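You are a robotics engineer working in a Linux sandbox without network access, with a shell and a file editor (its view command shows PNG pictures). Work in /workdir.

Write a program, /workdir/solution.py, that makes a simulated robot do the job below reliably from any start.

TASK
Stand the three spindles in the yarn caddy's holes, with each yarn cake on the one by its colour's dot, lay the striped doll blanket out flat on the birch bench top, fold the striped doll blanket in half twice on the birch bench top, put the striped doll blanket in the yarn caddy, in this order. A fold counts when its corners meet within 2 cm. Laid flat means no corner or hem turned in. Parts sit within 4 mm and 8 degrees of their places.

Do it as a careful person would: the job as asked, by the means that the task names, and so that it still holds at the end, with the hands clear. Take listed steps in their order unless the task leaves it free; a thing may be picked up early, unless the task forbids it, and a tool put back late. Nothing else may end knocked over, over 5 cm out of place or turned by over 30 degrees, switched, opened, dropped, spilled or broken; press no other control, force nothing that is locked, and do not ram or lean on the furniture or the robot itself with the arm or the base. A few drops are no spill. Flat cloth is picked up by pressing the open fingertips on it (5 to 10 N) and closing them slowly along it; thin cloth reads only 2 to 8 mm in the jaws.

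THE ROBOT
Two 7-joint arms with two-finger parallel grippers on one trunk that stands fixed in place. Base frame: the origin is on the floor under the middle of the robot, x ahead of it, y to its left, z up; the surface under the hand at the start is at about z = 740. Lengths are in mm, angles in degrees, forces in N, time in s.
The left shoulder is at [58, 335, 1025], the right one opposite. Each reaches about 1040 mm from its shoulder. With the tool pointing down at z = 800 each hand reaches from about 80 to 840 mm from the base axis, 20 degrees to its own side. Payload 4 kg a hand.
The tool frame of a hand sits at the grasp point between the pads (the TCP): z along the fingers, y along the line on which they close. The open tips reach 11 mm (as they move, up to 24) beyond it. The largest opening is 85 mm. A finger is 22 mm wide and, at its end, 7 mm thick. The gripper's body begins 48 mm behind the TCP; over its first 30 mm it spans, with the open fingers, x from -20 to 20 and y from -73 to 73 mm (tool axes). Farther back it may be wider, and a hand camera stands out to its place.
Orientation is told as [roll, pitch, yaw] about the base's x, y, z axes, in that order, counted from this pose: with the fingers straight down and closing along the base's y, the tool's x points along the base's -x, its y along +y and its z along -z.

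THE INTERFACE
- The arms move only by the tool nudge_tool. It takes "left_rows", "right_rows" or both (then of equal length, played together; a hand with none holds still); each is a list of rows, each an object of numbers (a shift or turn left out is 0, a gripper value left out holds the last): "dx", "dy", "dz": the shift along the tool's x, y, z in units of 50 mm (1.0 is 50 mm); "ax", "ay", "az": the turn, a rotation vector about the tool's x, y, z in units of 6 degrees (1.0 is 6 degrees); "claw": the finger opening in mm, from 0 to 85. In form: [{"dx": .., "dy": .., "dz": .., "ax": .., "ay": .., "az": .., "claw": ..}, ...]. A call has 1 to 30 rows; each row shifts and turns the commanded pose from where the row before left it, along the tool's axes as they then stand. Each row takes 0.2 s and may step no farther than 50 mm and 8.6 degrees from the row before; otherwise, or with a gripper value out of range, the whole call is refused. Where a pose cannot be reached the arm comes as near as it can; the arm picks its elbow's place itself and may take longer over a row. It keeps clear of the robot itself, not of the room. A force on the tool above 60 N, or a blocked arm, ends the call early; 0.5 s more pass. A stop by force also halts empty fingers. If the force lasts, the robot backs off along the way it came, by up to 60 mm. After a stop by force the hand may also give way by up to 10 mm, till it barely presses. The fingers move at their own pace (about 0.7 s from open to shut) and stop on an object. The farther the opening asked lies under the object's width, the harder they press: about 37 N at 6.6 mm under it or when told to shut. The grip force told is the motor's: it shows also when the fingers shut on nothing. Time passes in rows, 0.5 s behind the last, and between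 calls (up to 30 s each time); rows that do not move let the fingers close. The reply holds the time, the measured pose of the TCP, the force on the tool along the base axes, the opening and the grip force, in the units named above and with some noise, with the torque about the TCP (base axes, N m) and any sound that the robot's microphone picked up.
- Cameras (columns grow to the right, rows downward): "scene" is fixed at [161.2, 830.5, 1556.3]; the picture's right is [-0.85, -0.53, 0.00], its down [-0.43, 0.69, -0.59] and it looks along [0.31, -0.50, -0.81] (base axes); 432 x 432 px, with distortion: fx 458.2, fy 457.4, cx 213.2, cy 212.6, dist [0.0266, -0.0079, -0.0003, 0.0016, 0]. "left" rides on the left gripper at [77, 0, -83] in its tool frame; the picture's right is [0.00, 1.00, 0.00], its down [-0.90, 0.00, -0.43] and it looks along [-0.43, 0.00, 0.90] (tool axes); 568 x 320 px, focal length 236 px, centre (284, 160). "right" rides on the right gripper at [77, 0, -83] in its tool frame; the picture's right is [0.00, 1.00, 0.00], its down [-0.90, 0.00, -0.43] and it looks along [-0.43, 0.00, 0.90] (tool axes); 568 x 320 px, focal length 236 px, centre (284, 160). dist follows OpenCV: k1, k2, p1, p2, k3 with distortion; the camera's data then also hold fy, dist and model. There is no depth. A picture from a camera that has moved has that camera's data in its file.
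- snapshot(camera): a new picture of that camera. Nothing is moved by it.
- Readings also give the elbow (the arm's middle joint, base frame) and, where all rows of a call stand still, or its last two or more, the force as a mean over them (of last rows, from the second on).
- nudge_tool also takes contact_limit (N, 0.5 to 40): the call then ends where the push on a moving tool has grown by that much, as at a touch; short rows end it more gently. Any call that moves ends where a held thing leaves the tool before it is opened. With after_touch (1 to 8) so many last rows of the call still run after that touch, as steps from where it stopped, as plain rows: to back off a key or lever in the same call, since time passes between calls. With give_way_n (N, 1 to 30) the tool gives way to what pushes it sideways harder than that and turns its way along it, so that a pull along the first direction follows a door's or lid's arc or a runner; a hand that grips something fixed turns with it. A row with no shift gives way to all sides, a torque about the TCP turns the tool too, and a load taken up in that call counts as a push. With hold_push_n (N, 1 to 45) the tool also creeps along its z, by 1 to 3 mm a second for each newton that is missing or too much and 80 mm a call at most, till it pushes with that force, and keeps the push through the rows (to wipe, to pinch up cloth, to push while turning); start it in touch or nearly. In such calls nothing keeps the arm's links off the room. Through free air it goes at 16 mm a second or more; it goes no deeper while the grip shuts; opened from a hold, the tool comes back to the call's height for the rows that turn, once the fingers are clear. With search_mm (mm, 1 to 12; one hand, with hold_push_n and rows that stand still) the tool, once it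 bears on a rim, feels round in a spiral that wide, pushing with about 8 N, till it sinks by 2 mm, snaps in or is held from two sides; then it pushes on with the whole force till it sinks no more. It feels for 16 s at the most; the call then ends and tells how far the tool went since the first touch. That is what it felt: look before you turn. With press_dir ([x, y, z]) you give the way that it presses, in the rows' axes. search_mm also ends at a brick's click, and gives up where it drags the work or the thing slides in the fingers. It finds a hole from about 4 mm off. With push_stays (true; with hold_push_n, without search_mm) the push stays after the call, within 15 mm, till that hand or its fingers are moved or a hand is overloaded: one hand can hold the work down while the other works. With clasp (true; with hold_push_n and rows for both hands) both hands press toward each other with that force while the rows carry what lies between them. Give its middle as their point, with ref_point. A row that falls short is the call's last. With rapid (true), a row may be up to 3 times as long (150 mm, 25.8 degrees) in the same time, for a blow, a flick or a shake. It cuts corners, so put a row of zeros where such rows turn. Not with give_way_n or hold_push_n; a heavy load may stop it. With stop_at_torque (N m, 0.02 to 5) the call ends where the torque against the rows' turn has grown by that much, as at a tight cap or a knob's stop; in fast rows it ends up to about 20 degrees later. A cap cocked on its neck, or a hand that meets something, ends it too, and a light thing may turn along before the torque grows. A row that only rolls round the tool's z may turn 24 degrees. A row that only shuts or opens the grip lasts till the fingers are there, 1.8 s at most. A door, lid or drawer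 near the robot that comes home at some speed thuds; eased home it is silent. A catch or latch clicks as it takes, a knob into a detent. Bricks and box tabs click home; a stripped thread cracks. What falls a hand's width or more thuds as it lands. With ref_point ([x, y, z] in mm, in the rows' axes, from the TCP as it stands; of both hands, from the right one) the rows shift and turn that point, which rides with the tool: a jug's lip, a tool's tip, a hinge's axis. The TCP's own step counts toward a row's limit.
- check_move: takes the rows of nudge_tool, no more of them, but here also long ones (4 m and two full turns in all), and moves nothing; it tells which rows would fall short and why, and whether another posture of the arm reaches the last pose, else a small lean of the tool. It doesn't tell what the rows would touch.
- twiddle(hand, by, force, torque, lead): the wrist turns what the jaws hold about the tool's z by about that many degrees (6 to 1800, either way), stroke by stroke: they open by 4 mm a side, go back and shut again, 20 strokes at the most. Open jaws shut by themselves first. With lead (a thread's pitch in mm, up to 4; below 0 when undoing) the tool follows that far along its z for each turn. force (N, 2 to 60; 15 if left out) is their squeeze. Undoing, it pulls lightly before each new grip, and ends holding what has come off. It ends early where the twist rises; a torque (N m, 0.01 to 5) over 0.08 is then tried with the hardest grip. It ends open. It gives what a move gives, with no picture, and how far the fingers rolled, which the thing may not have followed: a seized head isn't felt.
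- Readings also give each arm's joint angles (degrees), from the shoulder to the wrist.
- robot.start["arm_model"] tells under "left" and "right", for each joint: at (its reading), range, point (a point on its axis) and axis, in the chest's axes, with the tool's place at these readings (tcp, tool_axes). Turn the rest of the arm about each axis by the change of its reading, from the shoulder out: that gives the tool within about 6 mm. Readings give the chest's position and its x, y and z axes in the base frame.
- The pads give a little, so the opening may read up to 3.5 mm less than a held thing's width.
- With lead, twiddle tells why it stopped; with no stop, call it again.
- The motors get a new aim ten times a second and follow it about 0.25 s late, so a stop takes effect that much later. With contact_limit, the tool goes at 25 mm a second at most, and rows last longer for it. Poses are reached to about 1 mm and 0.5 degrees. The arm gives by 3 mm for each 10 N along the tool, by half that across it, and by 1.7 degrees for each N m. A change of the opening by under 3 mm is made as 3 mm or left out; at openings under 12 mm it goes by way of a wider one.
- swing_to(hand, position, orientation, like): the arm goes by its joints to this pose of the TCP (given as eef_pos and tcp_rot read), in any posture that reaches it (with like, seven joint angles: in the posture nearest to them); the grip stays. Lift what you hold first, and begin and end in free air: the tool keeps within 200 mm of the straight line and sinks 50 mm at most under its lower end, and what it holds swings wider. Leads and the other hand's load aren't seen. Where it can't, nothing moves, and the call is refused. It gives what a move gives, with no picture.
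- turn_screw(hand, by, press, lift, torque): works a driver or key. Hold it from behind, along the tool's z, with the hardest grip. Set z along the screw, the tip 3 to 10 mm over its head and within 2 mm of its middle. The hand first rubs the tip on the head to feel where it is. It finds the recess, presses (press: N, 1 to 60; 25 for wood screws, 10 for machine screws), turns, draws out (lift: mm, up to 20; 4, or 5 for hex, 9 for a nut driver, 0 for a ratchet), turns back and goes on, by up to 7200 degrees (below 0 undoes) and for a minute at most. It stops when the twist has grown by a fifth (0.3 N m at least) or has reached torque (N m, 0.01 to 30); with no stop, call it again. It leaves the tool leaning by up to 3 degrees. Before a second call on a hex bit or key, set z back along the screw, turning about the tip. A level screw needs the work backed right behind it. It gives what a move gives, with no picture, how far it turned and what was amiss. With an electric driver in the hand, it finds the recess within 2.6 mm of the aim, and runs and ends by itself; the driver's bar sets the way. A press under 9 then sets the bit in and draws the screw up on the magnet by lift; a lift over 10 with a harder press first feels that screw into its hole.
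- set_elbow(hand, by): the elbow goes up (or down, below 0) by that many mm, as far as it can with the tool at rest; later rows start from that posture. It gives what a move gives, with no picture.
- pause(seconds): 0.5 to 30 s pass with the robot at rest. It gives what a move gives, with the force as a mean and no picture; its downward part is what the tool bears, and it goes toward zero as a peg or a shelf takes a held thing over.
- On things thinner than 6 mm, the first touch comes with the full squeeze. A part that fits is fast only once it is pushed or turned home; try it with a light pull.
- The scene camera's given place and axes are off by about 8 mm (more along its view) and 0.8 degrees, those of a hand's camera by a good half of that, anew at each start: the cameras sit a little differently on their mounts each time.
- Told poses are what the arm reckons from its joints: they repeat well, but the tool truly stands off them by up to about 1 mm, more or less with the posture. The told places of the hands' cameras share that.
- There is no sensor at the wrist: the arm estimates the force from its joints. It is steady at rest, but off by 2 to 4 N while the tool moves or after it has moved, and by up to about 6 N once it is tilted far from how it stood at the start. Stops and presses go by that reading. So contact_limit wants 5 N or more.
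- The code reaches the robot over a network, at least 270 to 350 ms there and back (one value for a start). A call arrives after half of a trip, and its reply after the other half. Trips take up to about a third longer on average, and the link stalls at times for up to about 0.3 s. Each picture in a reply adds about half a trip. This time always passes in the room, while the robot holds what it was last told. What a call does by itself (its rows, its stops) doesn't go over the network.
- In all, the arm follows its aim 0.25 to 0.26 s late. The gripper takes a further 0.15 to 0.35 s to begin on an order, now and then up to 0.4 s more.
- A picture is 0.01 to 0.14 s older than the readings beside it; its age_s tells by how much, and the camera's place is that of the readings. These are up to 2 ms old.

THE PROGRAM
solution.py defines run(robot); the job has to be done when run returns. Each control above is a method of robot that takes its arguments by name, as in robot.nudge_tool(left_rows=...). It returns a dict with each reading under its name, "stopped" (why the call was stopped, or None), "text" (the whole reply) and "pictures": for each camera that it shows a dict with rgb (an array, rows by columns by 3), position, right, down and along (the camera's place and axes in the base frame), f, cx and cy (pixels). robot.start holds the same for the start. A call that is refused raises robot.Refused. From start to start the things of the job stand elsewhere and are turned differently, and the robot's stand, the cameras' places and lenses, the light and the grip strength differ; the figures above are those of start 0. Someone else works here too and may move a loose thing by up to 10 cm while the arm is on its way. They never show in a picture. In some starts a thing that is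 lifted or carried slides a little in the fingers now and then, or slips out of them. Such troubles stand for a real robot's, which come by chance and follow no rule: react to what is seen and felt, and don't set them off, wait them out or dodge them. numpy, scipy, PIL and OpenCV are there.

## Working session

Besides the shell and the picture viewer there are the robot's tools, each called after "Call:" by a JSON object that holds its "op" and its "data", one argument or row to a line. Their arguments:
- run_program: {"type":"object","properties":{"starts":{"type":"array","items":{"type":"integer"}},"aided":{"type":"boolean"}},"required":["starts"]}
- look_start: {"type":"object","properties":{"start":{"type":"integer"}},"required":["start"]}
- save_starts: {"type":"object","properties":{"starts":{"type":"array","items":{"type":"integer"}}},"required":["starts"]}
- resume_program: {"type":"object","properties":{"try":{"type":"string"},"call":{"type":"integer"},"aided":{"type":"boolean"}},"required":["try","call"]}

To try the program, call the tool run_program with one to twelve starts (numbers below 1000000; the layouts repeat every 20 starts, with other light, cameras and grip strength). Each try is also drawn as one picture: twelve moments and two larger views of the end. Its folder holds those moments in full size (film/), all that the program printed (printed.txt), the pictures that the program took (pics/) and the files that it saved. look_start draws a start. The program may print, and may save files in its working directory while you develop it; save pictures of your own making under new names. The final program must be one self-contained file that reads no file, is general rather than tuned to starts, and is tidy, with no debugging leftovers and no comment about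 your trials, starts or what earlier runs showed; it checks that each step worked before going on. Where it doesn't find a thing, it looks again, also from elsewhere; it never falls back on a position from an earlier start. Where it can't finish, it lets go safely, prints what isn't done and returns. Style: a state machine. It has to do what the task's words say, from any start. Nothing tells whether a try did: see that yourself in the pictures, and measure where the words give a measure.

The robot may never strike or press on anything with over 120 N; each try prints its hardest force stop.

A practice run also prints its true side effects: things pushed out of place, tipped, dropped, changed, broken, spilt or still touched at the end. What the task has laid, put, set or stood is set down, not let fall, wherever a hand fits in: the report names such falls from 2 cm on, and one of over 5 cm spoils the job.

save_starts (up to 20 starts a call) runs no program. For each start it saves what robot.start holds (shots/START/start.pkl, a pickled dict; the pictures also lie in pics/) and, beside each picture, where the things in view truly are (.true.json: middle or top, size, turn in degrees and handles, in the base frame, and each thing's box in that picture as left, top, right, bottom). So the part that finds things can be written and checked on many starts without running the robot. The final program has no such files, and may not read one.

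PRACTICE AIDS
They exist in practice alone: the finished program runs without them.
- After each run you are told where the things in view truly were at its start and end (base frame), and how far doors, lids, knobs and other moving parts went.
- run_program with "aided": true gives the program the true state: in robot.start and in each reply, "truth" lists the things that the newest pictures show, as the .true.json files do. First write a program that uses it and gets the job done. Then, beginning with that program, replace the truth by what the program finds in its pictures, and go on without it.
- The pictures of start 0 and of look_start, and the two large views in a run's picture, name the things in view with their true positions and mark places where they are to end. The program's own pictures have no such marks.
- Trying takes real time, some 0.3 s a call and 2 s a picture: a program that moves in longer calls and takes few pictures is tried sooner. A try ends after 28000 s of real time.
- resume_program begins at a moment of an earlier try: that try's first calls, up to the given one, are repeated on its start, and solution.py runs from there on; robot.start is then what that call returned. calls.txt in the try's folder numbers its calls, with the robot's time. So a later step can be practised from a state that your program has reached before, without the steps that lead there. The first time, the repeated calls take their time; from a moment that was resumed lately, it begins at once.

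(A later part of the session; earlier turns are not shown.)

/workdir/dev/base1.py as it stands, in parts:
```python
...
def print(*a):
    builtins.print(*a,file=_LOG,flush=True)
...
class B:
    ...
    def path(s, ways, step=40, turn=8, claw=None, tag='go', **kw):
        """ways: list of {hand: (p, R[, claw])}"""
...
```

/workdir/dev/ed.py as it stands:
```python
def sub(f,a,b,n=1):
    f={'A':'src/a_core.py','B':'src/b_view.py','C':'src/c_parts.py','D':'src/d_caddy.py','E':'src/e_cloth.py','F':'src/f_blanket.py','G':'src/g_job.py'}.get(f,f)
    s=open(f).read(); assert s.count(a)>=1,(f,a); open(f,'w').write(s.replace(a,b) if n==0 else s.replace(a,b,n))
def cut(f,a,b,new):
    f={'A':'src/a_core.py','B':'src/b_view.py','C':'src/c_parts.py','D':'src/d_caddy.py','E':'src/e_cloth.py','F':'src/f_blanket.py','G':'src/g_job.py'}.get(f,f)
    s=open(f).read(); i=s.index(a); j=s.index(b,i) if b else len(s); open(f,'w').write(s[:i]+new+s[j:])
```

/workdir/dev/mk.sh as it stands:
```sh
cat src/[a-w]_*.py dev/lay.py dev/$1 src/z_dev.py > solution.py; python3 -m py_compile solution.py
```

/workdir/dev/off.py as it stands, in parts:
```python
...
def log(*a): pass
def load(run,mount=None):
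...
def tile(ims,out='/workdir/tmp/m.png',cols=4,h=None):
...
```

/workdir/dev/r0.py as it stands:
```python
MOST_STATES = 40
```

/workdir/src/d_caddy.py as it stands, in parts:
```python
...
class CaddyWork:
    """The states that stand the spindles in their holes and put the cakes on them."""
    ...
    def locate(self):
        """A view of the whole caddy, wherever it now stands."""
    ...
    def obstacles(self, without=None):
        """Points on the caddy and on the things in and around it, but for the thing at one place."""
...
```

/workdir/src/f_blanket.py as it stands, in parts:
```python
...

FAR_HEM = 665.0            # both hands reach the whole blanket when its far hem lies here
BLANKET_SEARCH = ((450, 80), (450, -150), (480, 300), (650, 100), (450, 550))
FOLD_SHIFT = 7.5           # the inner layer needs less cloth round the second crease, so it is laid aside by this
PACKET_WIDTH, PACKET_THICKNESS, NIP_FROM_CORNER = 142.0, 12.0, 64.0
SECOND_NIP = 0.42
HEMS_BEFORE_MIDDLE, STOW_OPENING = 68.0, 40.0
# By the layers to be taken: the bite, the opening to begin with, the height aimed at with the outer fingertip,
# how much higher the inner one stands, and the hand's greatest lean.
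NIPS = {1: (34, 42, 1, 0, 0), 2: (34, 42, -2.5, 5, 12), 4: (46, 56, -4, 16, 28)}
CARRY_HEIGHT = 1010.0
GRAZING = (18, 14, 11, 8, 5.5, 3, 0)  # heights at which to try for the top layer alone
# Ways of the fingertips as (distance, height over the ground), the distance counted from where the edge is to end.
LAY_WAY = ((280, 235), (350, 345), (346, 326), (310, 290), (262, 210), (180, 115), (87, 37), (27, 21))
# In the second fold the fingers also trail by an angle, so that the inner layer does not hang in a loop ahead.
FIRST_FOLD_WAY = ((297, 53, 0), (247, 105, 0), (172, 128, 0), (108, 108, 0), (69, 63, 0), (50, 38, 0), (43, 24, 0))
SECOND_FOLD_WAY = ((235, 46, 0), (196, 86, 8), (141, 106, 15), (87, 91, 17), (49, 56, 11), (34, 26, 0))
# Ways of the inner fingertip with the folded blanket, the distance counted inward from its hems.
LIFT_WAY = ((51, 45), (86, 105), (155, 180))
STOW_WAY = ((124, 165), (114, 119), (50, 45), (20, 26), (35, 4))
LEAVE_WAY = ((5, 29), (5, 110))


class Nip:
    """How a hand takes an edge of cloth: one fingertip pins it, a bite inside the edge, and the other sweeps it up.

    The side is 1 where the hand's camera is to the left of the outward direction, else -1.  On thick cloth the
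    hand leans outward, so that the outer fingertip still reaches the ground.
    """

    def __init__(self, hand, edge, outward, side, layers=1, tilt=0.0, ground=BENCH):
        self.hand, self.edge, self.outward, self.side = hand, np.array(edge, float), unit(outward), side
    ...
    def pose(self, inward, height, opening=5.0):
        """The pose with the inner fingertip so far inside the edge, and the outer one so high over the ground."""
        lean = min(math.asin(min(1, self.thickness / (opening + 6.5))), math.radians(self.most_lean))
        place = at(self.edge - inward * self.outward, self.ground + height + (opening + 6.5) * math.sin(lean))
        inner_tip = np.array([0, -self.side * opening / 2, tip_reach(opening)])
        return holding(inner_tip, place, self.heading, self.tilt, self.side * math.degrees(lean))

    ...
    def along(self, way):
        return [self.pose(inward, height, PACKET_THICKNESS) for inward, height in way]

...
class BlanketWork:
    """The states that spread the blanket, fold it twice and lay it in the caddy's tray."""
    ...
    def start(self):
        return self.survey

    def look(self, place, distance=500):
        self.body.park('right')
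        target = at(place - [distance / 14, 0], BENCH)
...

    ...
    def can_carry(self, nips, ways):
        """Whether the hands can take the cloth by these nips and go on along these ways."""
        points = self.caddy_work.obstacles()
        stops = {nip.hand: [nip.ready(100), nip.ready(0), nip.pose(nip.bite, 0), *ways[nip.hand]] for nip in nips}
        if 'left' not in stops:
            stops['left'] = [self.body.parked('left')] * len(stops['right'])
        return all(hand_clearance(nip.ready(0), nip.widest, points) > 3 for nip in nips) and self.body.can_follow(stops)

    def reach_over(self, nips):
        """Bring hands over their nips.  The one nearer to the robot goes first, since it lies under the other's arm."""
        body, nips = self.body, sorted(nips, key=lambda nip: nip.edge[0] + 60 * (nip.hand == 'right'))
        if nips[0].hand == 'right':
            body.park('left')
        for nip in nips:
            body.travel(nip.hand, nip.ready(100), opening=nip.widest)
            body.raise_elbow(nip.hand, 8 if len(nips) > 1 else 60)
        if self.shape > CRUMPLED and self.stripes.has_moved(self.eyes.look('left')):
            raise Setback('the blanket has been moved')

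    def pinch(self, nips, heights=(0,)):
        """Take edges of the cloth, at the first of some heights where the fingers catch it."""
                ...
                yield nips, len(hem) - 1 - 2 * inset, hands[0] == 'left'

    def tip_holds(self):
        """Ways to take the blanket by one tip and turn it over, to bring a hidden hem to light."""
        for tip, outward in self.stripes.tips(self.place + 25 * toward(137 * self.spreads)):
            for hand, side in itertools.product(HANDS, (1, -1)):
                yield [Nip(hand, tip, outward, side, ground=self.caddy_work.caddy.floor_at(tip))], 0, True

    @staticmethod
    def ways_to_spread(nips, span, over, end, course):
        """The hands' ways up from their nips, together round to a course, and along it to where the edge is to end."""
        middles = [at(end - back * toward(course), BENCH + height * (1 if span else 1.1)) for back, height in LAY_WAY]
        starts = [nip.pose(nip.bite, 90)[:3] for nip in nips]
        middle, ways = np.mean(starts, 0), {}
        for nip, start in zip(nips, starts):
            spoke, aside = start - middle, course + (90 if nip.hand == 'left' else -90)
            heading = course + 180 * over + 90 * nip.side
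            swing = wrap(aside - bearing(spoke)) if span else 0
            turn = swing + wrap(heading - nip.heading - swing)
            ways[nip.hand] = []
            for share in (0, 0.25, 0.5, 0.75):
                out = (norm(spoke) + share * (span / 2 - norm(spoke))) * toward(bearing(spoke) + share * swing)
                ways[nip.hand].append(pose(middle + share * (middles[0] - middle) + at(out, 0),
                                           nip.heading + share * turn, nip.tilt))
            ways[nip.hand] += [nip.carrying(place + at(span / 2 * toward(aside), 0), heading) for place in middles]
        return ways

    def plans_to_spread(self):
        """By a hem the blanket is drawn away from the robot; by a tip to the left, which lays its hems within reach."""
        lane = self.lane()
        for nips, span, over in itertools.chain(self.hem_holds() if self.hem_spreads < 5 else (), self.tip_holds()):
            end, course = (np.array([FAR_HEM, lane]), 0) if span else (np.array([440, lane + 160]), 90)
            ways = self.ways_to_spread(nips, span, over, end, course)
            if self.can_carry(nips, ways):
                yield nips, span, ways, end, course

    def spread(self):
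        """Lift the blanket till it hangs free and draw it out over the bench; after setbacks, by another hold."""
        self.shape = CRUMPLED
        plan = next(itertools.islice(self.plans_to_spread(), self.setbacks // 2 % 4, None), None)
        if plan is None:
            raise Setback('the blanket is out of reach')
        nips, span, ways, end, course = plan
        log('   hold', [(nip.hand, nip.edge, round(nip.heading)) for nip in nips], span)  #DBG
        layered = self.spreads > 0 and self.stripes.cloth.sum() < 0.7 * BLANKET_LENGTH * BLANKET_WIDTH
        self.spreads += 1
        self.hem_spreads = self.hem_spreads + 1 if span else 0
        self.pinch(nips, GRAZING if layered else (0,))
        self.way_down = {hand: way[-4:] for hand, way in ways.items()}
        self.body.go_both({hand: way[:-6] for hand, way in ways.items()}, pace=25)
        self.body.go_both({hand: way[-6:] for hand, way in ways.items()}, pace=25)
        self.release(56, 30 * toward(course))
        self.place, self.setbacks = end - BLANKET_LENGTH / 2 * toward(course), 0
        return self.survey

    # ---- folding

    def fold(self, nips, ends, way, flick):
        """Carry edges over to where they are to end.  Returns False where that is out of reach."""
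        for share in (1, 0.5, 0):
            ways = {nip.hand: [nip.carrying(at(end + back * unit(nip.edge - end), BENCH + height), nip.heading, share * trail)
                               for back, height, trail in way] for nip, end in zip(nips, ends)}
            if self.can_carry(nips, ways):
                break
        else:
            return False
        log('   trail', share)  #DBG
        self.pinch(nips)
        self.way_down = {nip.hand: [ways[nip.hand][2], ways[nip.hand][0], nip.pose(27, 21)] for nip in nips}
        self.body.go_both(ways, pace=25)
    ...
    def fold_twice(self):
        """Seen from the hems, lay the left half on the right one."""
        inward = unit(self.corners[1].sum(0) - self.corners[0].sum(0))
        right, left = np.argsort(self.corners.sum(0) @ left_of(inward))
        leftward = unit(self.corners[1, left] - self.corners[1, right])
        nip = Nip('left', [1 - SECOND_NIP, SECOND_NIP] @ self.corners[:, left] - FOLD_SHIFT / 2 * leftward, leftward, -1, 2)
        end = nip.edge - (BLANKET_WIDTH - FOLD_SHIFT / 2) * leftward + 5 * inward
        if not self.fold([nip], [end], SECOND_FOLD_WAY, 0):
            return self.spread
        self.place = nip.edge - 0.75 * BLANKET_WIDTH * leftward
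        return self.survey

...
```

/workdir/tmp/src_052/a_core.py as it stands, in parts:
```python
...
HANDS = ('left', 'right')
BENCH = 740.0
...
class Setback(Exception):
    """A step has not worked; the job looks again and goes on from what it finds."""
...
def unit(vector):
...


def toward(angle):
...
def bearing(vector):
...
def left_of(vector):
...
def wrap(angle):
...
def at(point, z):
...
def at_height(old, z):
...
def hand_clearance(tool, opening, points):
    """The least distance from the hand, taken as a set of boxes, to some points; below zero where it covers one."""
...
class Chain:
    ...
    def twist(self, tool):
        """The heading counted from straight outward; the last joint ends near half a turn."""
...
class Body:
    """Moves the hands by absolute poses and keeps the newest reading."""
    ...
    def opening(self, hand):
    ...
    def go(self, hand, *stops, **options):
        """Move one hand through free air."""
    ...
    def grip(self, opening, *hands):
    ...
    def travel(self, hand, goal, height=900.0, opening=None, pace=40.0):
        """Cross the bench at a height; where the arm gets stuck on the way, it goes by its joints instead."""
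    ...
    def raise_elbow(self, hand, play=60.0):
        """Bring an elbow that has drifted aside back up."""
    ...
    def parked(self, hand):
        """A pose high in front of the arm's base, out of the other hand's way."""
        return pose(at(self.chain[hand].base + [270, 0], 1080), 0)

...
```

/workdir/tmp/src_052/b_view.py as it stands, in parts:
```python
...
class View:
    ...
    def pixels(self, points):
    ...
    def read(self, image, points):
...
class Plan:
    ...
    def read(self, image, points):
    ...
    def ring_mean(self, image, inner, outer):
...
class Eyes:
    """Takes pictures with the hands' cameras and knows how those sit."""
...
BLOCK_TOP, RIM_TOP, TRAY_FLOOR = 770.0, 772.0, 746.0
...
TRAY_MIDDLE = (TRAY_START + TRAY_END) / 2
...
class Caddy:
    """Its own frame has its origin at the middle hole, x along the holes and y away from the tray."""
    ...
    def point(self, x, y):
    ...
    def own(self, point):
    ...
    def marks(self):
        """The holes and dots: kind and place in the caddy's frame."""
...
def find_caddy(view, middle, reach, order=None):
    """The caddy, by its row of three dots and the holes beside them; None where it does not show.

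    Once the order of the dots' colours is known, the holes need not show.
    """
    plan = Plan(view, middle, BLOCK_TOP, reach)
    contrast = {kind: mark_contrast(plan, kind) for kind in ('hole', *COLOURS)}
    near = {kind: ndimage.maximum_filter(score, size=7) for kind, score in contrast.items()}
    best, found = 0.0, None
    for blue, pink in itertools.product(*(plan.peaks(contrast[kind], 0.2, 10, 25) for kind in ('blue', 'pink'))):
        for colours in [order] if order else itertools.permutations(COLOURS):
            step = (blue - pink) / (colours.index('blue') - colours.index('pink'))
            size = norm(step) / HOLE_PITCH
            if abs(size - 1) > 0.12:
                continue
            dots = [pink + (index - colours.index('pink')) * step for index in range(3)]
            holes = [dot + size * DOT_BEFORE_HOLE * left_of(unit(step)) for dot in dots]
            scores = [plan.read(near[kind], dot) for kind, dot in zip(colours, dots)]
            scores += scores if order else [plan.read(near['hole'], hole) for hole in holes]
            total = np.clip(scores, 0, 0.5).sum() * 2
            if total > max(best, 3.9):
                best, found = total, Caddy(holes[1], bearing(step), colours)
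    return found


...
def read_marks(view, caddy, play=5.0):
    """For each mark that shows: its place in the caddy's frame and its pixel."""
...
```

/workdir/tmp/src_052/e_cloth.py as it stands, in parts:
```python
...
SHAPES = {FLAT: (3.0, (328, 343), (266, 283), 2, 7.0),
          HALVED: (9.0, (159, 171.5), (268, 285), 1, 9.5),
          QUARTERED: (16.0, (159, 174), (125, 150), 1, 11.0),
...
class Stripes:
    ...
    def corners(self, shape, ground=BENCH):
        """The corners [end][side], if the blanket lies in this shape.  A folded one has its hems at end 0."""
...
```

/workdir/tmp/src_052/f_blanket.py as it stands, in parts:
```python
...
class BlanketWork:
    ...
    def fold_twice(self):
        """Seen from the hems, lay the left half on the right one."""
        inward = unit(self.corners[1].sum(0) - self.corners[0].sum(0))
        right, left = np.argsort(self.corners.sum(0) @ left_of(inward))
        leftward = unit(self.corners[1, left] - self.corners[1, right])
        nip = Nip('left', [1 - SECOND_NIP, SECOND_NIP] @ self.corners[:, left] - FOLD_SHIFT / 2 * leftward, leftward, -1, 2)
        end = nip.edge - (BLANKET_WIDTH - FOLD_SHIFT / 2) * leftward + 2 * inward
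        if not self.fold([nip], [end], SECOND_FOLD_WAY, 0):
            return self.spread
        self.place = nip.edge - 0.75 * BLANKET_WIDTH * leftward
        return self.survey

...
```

View /workdir/tmp/m.png

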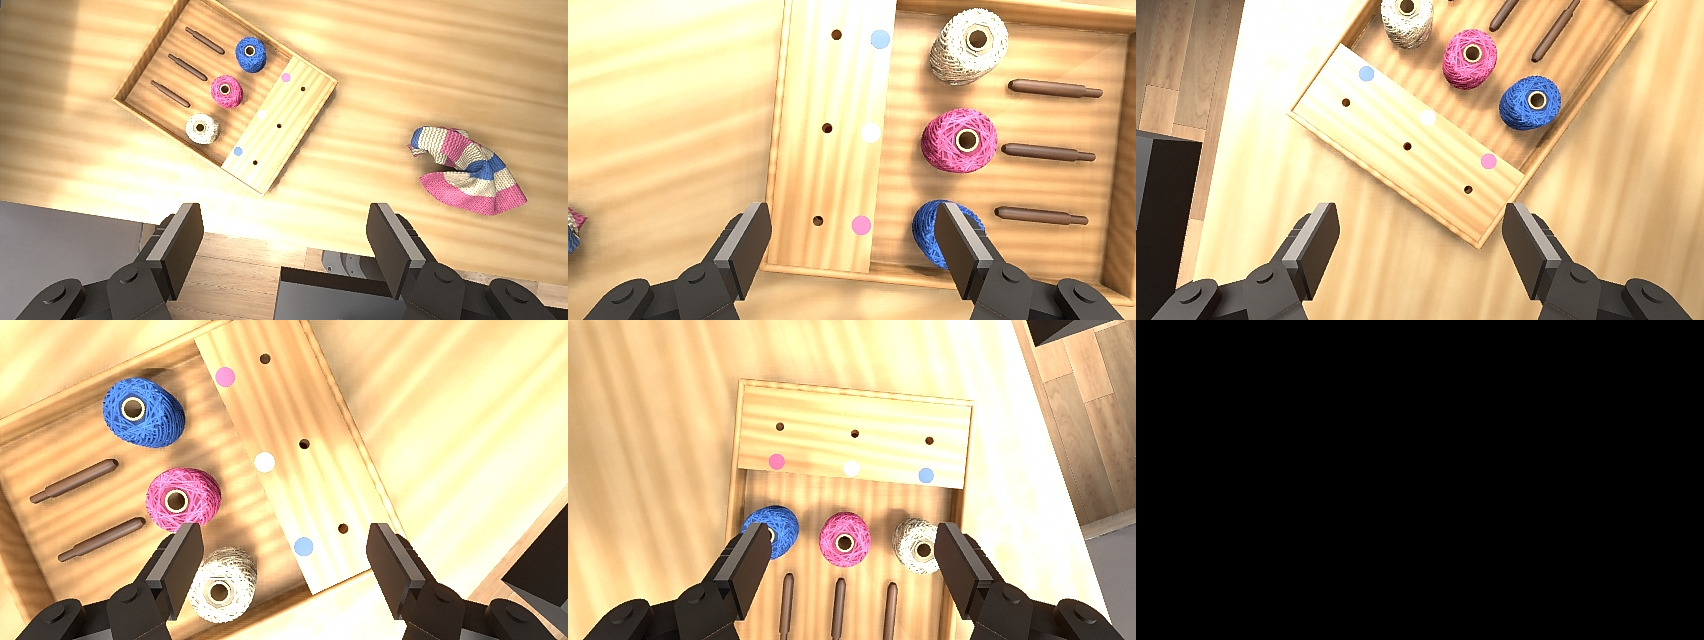

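```bash
cd /workdir; python3 - <<'P'
exec(open('dev/ed.py').read())
sub('B',"""    best, found = 0.0, None
    for blue, pink""","""    blueness = plan.ring_mean(plan.log[..., 2] - plan.log[..., 0], 0, 5)
    best, found = 3.9, None
    for blue, pink""")
sub('B',"""            if total > max(best, 3.9):
""","""            if total > best and (order or colours[plan.read(blueness, np.array(dots)).argmax()] == 'blue'):
""")
P
cat > dev/fc.py <<'P'
exec(open('/workdir/dev/off.py').read())
import collections
cnt=collections.Counter()
for d in sys.argv[1:]:
    if not os.path.exists(d+'/shots.pkl'): continue
    vs=load(d)[:5]
    c=find_caddy(vs[0],(450,500),380)
    if c is None: print(d,'none in first'); continue
    cnt[c.colours]+=1
    for v in vs[1:]:
        s=find_caddy(v,c.origin,160); m=read_marks(v,s) if s else []
        cnt[s and s.colours,len(m)]+=1
        if s is None or s.colours!=('pink','cream','blue') or len(m)<5: print(d,v.n,s and s.colours,len(m))
print(cnt)
P
python3 dev/fc.py runs/053_* runs/052_* runs/051_* runs/050_* runs/047_*
```

```text
Counter({(('pink', 'cream', 'blue'), 6): 218, ('pink', 'cream', 'blue'): 58, (('pink', 'cream', 'blue'), 5): 22, ('blue', 'pink', 'cream'): 2})
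```

```bash
cd /workdir; cat > dev/fc2.py <<'P'
exec(open('/workdir/dev/off.py').read())
ims=[]
for d in sys.argv[1:]:
    if not os.path.exists(d+'/shots.pkl'): continue
    v=load(d)[0]
    c=find_caddy(v,(450,500),380)
    if c.colours[0]!='pink':
        print(d,c.origin,c.angle,[l for l in open(d+'/log.txt') if l.startswith('caddy')][0][:40])
        im=np.ascontiguousarray(v.rgb)
        for k,o in c.marks(): cv2.circle(im,tuple(int(x) for x in v.pixels(at(c.point(*o),770))),7,(0,255,0),1)
        ims.append(im)
tile(ims,cols=2)
P
python3 dev/fc2.py runs/053_* runs/052_* runs/051_* runs/050_* runs/047_*
```

```text
runs/052_start309 [346.8 341.4] -174.14398641457106 caddy [355.2 286.5] -175.4 mount [-1.6  
runs/047_start229 [345.8 342. ] -174.3594505678432 caddy [355.6 286.8] -175.0 mount [-1.  -
```

View /workdir/tmp/m.png

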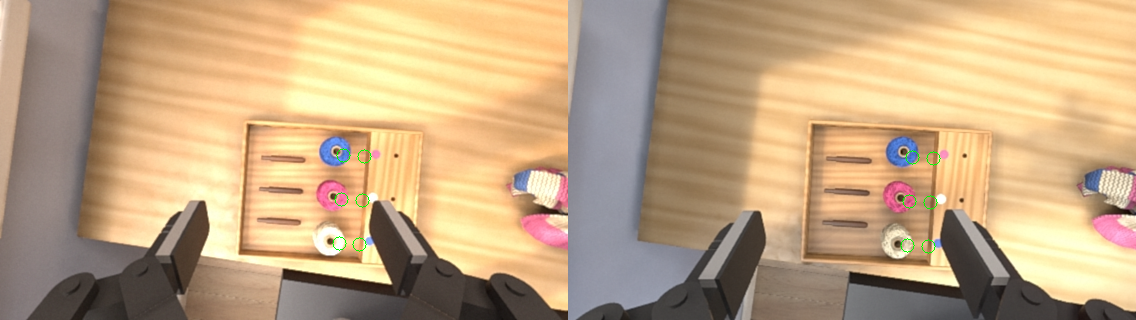

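```bash
cd /workdir; grep -B2 -A1 SHORT runs/053_start323/log.txt | cut -c1-420 | head -12; grep -h '^REL' runs/053_start327/log.txt runs/053_start333/log.txt | grep -E ' [01] ' | cut -c1-120; grep -E 'nudge l' runs/053_start327/log.txt | tail -12 | cut -c1-130
```

```text
   #67 nudge l [404.8 -71.6 777.8  -2.5  -0.   27.9] F [-0.9 -1.6  2.8] o 40.5 0 q [ 60  63   3  59  13  82 -59] t165/565  
   #68 nudge l [404.1 -99.1 876.2  -2.4   0.   27.8] F [ 0.1 -1.2  1.5] o 50.5 0 q [ 69  61  27  47  -5  97 -47] t168/575  
   #69 nudge l [349.6 -71.7 996.5  -2.2  10.5  16.3] F [-0.1 -0.9  0.8] o 85.3 0 q [100  62  97  74 -45  99 -14] t172/581  SHORT left hand out of reach, approached as far as the arm can: row 5 (row 5: the arm would meet the robot's body; short by 21.0 mm and 3.0 degrees)
   #70 nudge l [349.5 -71.6 995.5  -2.2  10.4  16.4] F [-0.5 -1.2  1.6] o 85.3 0 q [100  62  97  74 -45  99 -14] t174/583  
--
   #85 nudge l [407.6 -98.9 774.4  -0.3  -0.1  28. ] F [ 2.6 -2.9  2.9] o 40.0 0 q [ 60  67   5  49  10  88 -60] t204/759  
   #86 nudge l [ 407.1 -127.4  877.8   -0.3   -0.1   27.9] F [ 0.7 -0.9  0.5] o 50.0 0 q [ 61  66   6  33  10 105 -57] t206/765  
   #87 nudge l [ 403.6 -126.3  905.1    0.2    0.7   27.5] F [ 1.  -0.6  1.6] o 84.8 0 q [ 52  68 -40  32  47 113 -70] t209/770  SHORT left hand out of reach, approached as far as the arm can: row 2 (row 2: the arm would meet the other arm; short by 28.0 mm and 4.0 degrees)
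   #88 nudge l [ 403.6 -126.2  909.6    0.2    0.7   27.5] F [-0.3  1.2  1. ] o 84.8 0 q [ 52  67 -40  31  46 114 -69] t210/772  SHORT left hand out of reach, approached as far as the arm can: row 1 (row 1: the arm would meet the other arm; short by 23.0 mm and 0.0 degrees)
   #89 swing l [ 296.7  -38.9 1129.3   -4.    25.     0. ] F [ 1.6 -2.1  0.6] o 84.8 0 q [ 73   8   0  87  24  76 -74] t214/776  
--
   #102 nudge l [ 403.2 -112.8  773.7   -0.     0.1   27.9] F [ 2.1 -3.7  7.8] o 11.1 31 q [ 61  69   5  45  10  90 -61] t236/851  
REL DIAG 0 before [[5, -1, 3], [-1, 2, 8], [-2, 5, 13], [5, 4, 19]] 8 85.3
REL DIAG 0 pinched [[31, 30, 5], [24, 31, 10], [22, 31, 16], [18, 20, 37]] 17 9.7
REL DIAG 0 low [[14, 10, 28], [8, 12, 34], [5, 11, 40], [1, 0, 62]] 16 8.9
REL DIAG 0 after [[0, 6, 3], [-6, 1, 7], [-9, 3, 11], [-2, 1, 18]] 9 85.3
REL DIAG 1 before [[7, 6, 3], [1, 0, 7], [-2, 2, 11], [5, 0, 18]] 9 85.3
REL DIAG 1 pinched [[28, 30, 5], [27, 28, 9], [23, 28, 14], [15, 20, 38]] 17 11.9
REL DIAG 1 low [[12, 10, 28], [11, 9, 32], [6, 10, 37], [-1, 1, 61]] 16 11.1
REL DIAG 1 after [[-1, 7, 3], [-4, 4, 7], [-10, 7, 9], [-2, 4, 19]] 9 85.3
REL DIAG 0 before [[14, 0, 3], [9, 1, 8], [0, 4, 11], [11, 8, 19]] 14 85.1
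REL DIAG 0 pinched [[37, 24, 5], [30, 24, 13], [24, 30, 15], [21, 23, 34]] 15 8.7
REL DIAG 0 low [[19, 4, 29], [12, 5, 38], [7, 10, 39], [4, 3, 57]] 15 8.0
REL DIAG 0 after [[1, -7, 3], [-7, -10, 8], [-12, -2, 9], [-3, -3, 20]] 14 84.7
REL DIAG 1 before [[15, 5, 3], [7, 1, 8], [1, 9, 9], [11, 8, 20]] 14 84.7
REL DIAG 1 pinched [[34, 26, 4], [29, 26, 11], [24, 32, 10], [22, 22, 35]] 13 9.9
REL DIAG 1 low [[17, 7, 28], [12, 7, 34], [7, 13, 33], [5, 2, 58]] 13 9.1
REL DIAG 1 after [[4, -4, 3], [-8, -13, 9], [-13, -5, 8], [-1, -2, 20]] 17 84.7
   #96 nudge l [365.5 -35.7 865.1 -25.5   0.3  15. ] F [-1.   1.2 -0.6] o 55.9 0 q [ 73  40  25  89  -3  60 -26] t236/837  
   #97 nudge l [365.5 -35.6 790.  -25.5   0.3  15.1] F [-1.5  1.4 -0.9] o 55.9 0 q [ 73  47  24  92  -6  51 -25] t237/839  
   #98 nudge l [365.7 -36.8 766.2 -25.6   0.3  14.8] F [-2.4  1.7 11.2] o 58.1 3 q [ 72  50  23  93  -6  48 -25] t240/844  
   #99 nudge l [373.1 -24.3 768.5 -25.2   0.8  28.1] F [-3.3 -4.  16.8] o 11.9 21 q [ 79  56  29  86   0  57 -33] t243/863  
   #100 nudge l [373.1 -24.4 768.4 -25.2   0.8  28.2] F [-3.6 -4.  17.4] o 11.9 20 q [ 80  56  29  86   0  57 -33] t244/872  
   #102 nudge l [438.5 117.3 999.6 -25.2   0.1  28. ] F [-0.8  1.5 -1.3] o 10.8 18 q [ 72  28  38  90  11  73 -15] t248/906  
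   #103 nudge l [427.7  94.4 984.7 -25.3   0.1  28.2] F [-0.6  2.4 -0.2] o 10.8 18 q [ 74  30  37  90  10  73 -18] t250/914  
   #104 nudge l [361.6 -44.9 790.2 -25.7   0.2  28.3] F [-1.1  2.9  0.1] o 11.1 18 q [ 81  55  30  82   0  63 -33] t253/932  
   #106 nudge l [367.5 -33.2 771.5 -25.6   0.3  28.3] F [-4.  -1.5  7.9] o 11.1 18 q [ 80  56  29  85   0  59 -33] t255/943  
   #107 nudge l [367.4 -33.5 772.4 -25.6   0.5  28.4] F [-1.6  1.2  0.1] o 40.0 0 q [ 80  56  29  85   0  59 -33] t258/956  
   #108 nudge l [354.2 -58.3 873.8 -25.5   0.3  27.8] F [-0.4  1.3 -0.2] o 50.0 0 q [ 82  48  30  78   2  74 -33] t260/963  
   #109 nudge l [ 285.8   38.1 1126.7    2.4   25.2    0. ] F [-0.7  1.3 -1.7] o 85.3 0 q [108  -1  36  98  26  77 -79] t264/968  
```

```bash
cd /workdir; ls runs/053_start323/film | head -20; python3 - <<'P'
exec(open('/workdir/dev/off.py').read())
ims=[cv2.imread(f)[...,::-1] for f in ['shots/3/pics/000_scene.png','shots/3/pics/000_right.png']+sorted(glob.glob('runs/053_start323/film/*'))[-3:] if os.path.exists(f)]
tile(ims,cols=3,h=400)
P
```

```text
00_0s.png
01_19s.png
02_44s.png
03_62s.png
04_81s.png
05_102s.png
06_118s.png
07_141s.png
08_172s.png
09_206s.png
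10_248s.png
11_290s.png
```

View /workdir/tmp/m.png

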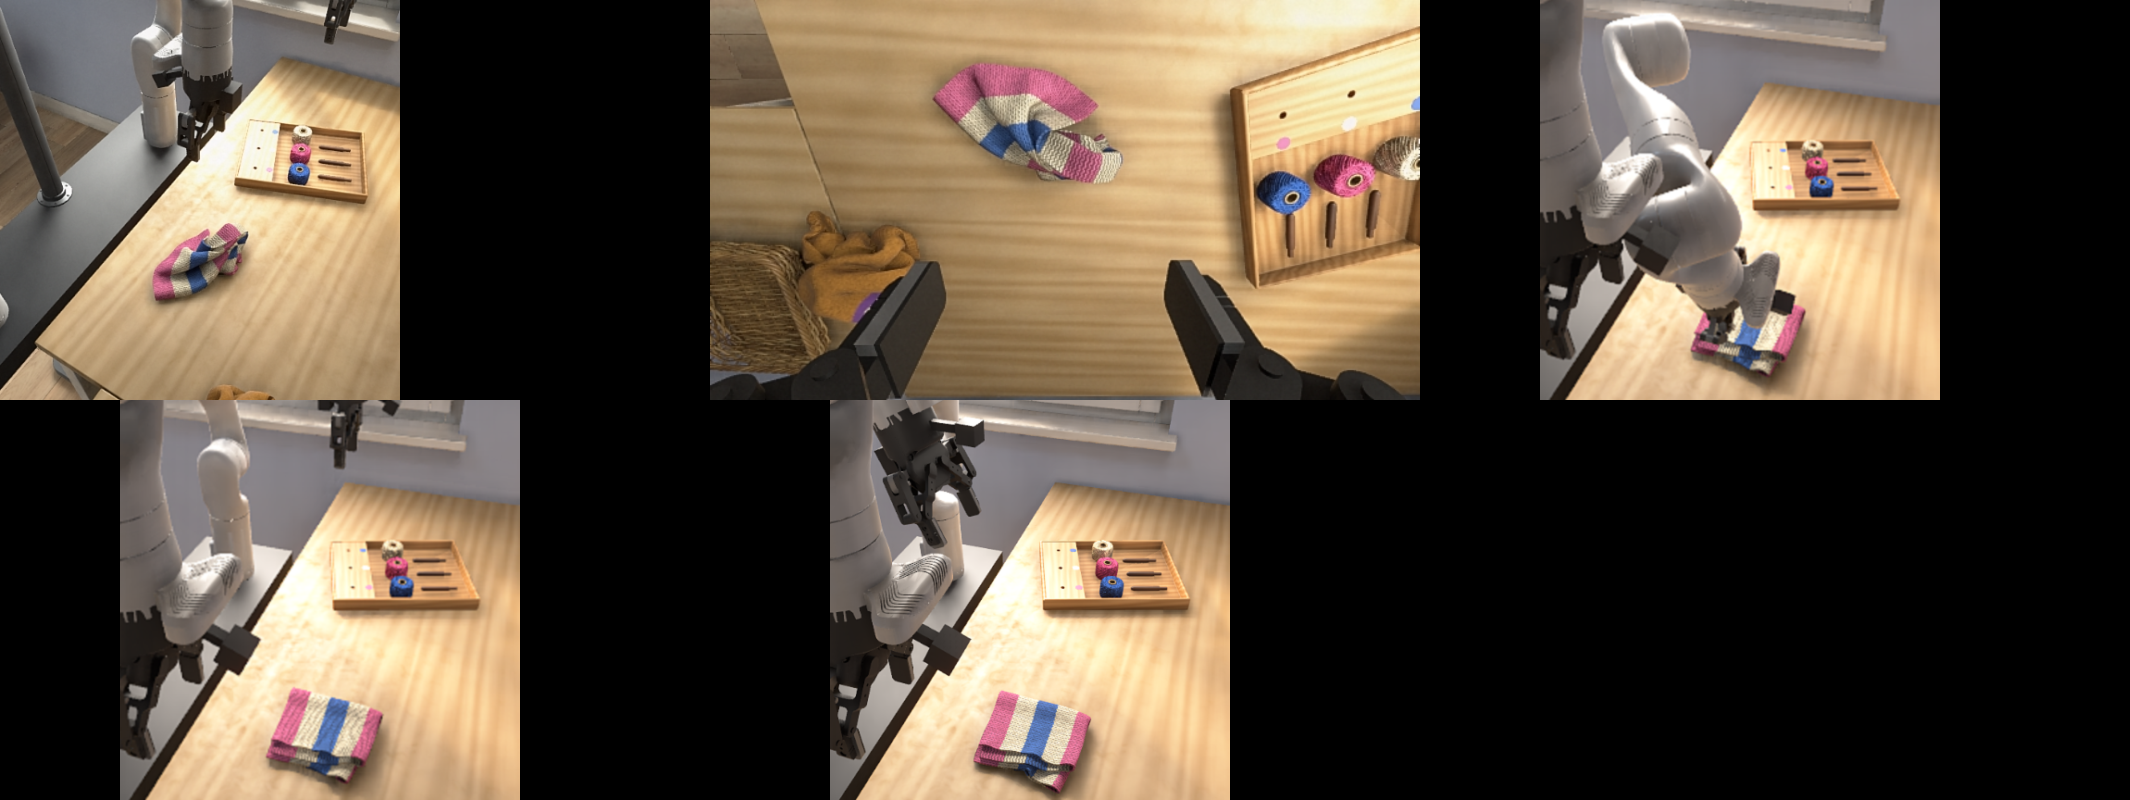

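```bash
cd /workdir; python3 - <<'P'
exec(open('dev/ed.py').read())
cut('F','FAR_HEM = 665.0','class Nip:','''FAR_HEM = 665.0            # both hands reach the whole blanket when its far hem lies here
BLANKET_SEARCH = ((450, 80), (450, -150), (480, 300), (650, 100), (450, 550))
FOLD_SHIFT = 6.5           # the inner layer needs less cloth round the second crease, so it is laid aside by this
SECOND_NIP = 0.42          # the second fold takes its edge at this share of the way from the hems to the crease
PACKET_LENGTH, PACKET_WIDTH, PACKET_THICKNESS = 168.0, 142.0, 12.0
STOW_OPENING, LEAVE_OPENING = 40.0, 50.0
CARRY_HEIGHT = 1060.0
GRAZING = (18, 14, 11, 8, 5.5, 3, 0)  # heights at which to try for the top layer alone
# By the layers to be taken: the bite, the opening to begin with, the height aimed at with the outer fingertip,
# how much higher the inner one stands, and the hand's greatest lean.
NIPS = {1: (34, 42, 1, 0, 0), 2: (34, 42, -2.5, 5, 12), 4: (50, 56, -4, 16, 28)}
# Ways of the fingertips as (distance, height over the ground), the distance counted from where the edge is to end.
LAY_WAY = ((280, 235), (350, 345), (346, 326), (310, 290), (262, 210), (180, 115), (87, 37), (27, 21))
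# In a fold the fingers may also trail by an angle, so that an inner layer does not hang in a loop ahead.
FIRST_FOLD_WAY = ((297, 53, 0), (247, 105, 0), (172, 128, 0), (108, 108, 0), (69, 63, 0), (50, 38, 0), (43, 24, 0))
SECOND_FOLD_WAY = ((235, 46, 0), (196, 86, 8), (141, 106, 15), (87, 91, 17), (49, 56, 11), (33, 26, 0))
# Ways of the inner fingertip with the folded blanket, the distance counted inward from its corner.
LIFT_WAY = ((55, 45), (109, 135), (204, 235))
STOW_WAY = ((179, 220), (166, 168), (74, 65), (24, 26), (39, 4))
LEAVE_WAY = ((9, 29), (9, 110))


''')
sub('F',"* leftward + 5 * inward","* leftward + 2 * inward")
sub('F',"""        if 'left' not in stops:
            stops['left'] = [self.body.parked('left')] * len(stops['right'])
""","""        stops = {hand: stops.get(hand, [self.body.parked(hand)] * len(stops[nips[0].hand])) for hand in HANDS}
""")
sub('F',"body.raise_elbow(nip.hand, 8 if len(nips) > 1 else 60)","body.raise_elbow(nip.hand, 8)")
cut('F','    @staticmethod\n    def packet_nip',None,'''    @staticmethod
    def packet_nip(corner, inward, side, tilt, ground):
        """The nip along the folded blanket's diagonal, on the corner where its own four corners meet."""
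        return Nip('left', corner, -PACKET_LENGTH * inward - PACKET_WIDTH * left_of(inward), side, 4, tilt, ground)

    def ways_to_stow(self, take):
        """Nips at which the blanket can be set down in the tray, each with its worth."""
        chain, caddy, points = self.body.chain['left'], self.caddy_work.caddy, self.caddy_work.obstacles()
        lift = take.along(LIFT_WAY)
        if not self.can_carry([take], {'left': lift}):
            return
        worth = min(chain.ease(take.pose(take.bite, 0)), 14) - abs(take.tilt) / 2
        for quarter, before_middle in itertools.product(range(4), (0.4, 0.37)):
            inward = toward(caddy.angle + 90 * quarter)
            corner = caddy.point(0, TRAY_MIDDLE) - before_middle * (PACKET_LENGTH * inward + PACKET_WIDTH * left_of(inward))
            put = self.packet_nip(corner, inward, take.side, take.tilt, TRAY_FLOOR)
            way = put.along(STOW_WAY)
            room = min(hand_clearance(way[-1], STOW_OPENING, points),
                       *(hand_clearance(stop, LEAVE_OPENING, points) for stop in put.along(LEAVE_WAY)))
            ease = min(map(chain.ease, (at_height(way[0], CARRY_HEIGHT), *way[::2]))) if room > 2 else 0
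            if ease > 4:
                turn = abs(wrap(chain.twist(way[0])) - wrap(chain.twist(lift[-1])))
                log('      way', take.side, take.tilt, quarter, before_middle, 'worth %.0f ease %.0f room %.0f turn %.0f' % (worth, ease, room, turn))  #DBG
                yield worth + min(ease, 18) + min(room, 8) - turn / 20 + 100 * before_middle, put

    def stow(self):
        """Take the folded blanket by its four corners and lay it in the tray."""
        body = self.body
        self.caddy_work.locate()
        inward = unit(self.corners[1].sum(0) - self.corners[0].sum(0))
        corner = min(self.corners[0], key=lambda corner: corner @ left_of(inward))
        takes = [self.packet_nip(corner, inward, side, -side * tilt, BENCH) for side in (1, -1) for tilt in (0, 6, 11)]
        plans = [(worth, take, put) for take in takes for worth, put in self.ways_to_stow(take)]
        if not plans:
            return self.spread
        worth, take, put = max(plans, key=lambda plan: plan[0])
        log('   stow plan %.0f' % worth, take.side, take.tilt, round(wrap(bearing(-put.outward) - 40.2 - self.caddy_work.caddy.angle)), self.caddy_work.caddy.own(put.edge))  #DBG
        self.pinch([take])
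        corners('pinched')  #DBG
        self.way_down = {'left': take.along(STOW_WAY)}
        body.go('left', *take.along(LIFT_WAY), pace=25)
        way = put.along(STOW_WAY)
        body.travel('left', way[0], CARRY_HEIGHT, pace=25)
        self.eyes.look('left'); corners('carried')  #DBG
        if body.opening('left') < PACKET_THICKNESS / 2:
            raise Setback('the blanket has slipped')
        self.way_down = {'left': way[1:]}
        self.place = self.caddy_work.caddy.point(0, TRAY_MIDDLE)
        body.go('left', *way[1:], pace=25)
        self.way_down = {}
        body.grip(STOW_OPENING, 'left')
        body.go('left', *[np.r_[stop, LEAVE_OPENING] for stop in put.along(LEAVE_WAY)], pace=25)
        return self.survey
''')
sub('A',"""        \"\"\"A pose high in front of the arm's base, out of the other hand's way.\"\"\"
        return pose(at(self.chain[hand].base + [270, 0], 1080), 0)""","""        \"\"\"A high pose near the arm's base, out of the other hand's way.\"\"\"
        side = {'left': 0, 'right': -30}[hand]
        return pose(at(self.chain[hand].base + 270 * toward(side), 1080), side)""")
sub('E',"HALVED: (9.0, (159, 171.5), (268, 285), 1, 9.5)","HALVED: (9.0, (159, 174), (268, 288), 1, 9.5)")
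P
grep -h '^caddy ' runs/04[4-7]_*/log.txt runs/052_*/log.txt >/dev/null; cat > dev/sp.py <<'P'
exec(open('/workdir/dev/off.py').read())
import re
lay={}
for d in sorted(glob.glob('/workdir/runs/0[345]*_start*')):
    try: L=open(d+'/log.txt').read()
    except: continue
    m=re.search(r'^caddy \[(.*?)\] (\S+)',L,re.M); w=re.search(r'^wall (\S+)',L,re.M); q=re.search(r'^SHAPE 3 (.*)',L,re.M)
    if m and w and q and d>'/workdir/runs/044': lay[int(d.split('start')[1])%20]=(np.array(m.group(1).split(),float),float(m.group(2)),float(w.group(1)),np.array(json.loads(q.group(1)),float).reshape(2,2,2))
class R: pass
for k in sorted(lay):
    r=R(); r.start=pickle.load(open('/workdir/shots/%d/start.pkl'%k,'rb'))
    body=Body(r); eyes=Eyes(body); cw=CaddyWork(body,eyes); bw=BlanketWork(body,eyes,cw)
    o,a,w,c=lay[k]; cw.caddy=Caddy(o,a,('pink','cream','blue')); cw.spindle_in=[True]*3; cw.cake_on=[True]*3; body.chain['left'].wall=w
    inward=unit(c[1].sum(0)-c[0].sum(0)); corner=min(c[0],key=lambda p:p@left_of(inward))
    rows=[]
    def log(*a): rows.append(a)
    takes=[bw.packet_nip(corner,inward,side,-side*tilt,BENCH) for side in (1,-1) for tilt in (0,6,11)]
    plans=[w for t in takes for w,put in bw.ways_to_stow(t)]
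    print(k,corner,round(a),len(plans),plans and rows[int(np.argmax(plans))][1:])
P
python3 dev/sp.py
```

```text
0 [337.  -7.] 91 12 (1, 0, 0, 0.4, 'worth 14 ease 31 room 10 turn 28')
1 [344. -83.] 63 10 (1, 0, 0, 0.4, 'worth 14 ease 34 room 10 turn 4')
2 [342. -45.] 155 10 (1, -11, 3, 0.4, 'worth 8 ease 21 room 6 turn 13')
3 [337. -87.] 108 16 (1, 0, 0, 0.4, 'worth 14 ease 18 room 10 turn 50')
4 [338. -69.] 125 12 (1, -11, 3, 0.4, 'worth 8 ease 34 room 6 turn 30')
5 [ 328. -111.] 67 12 (1, 0, 0, 0.4, 'worth 14 ease 33 room 10 turn 13')
6 [339. -24.] 163 10 (1, -6, 3, 0.4, 'worth 11 ease 33 room 4 turn 4')
7 [351. -29.] -158 8 (1, -6, 2, 0.4, 'worth 11 ease 7 room 8 turn 56')
8 [ 357. -107.] 93 16 (1, 0, 0, 0.4, 'worth 14 ease 20 room 10 turn 33')
9 [352. -84.] -175 10 (1, 0, 0, 0.4, 'worth 14 ease 20 room 10 turn 110')
10 [329. -57.] -132 14 (1, 0, 2, 0.4, 'worth 14 ease 26 room 10 turn 6')
11 [333. -88.] -90 8 (1, 0, 2, 0.4, 'worth 14 ease 31 room 10 turn 34')
12 [341. -13.] 32 16 (1, 0, 1, 0.4, 'worth 14 ease 21 room 8 turn 56')
13 [333.  15.] -19 14 (1, 0, 1, 0.4, 'worth 14 ease 36 room 8 turn 24')
14 [352. -91.] -16 12 (1, 0, 1, 0.4, 'worth 14 ease 34 room 8 turn 17')
15 [343. -95.] 166 16 (1, -6, 3, 0.4, 'worth 11 ease 24 room 4 turn 9')
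16 [339. -75.] 57 16 (1, 0, 0, 0.4, 'worth 14 ease 39 room 10 turn 4')
17 [338. -18.] -21 14 (1, 0, 1, 0.4, 'worth 14 ease 39 room 8 turn 10')
18 [343. -93.] -90 8 (1, 0, 2, 0.4, 'worth 14 ease 29 room 10 turn 30')
19 [325. -68.] -91 8 (1, 0, 2, 0.4, 'worth 14 ease 32 room 10 turn 28')
```

```bash
cd /workdir; sh dev/mk.sh r0.py
```

```text
(no output)
```

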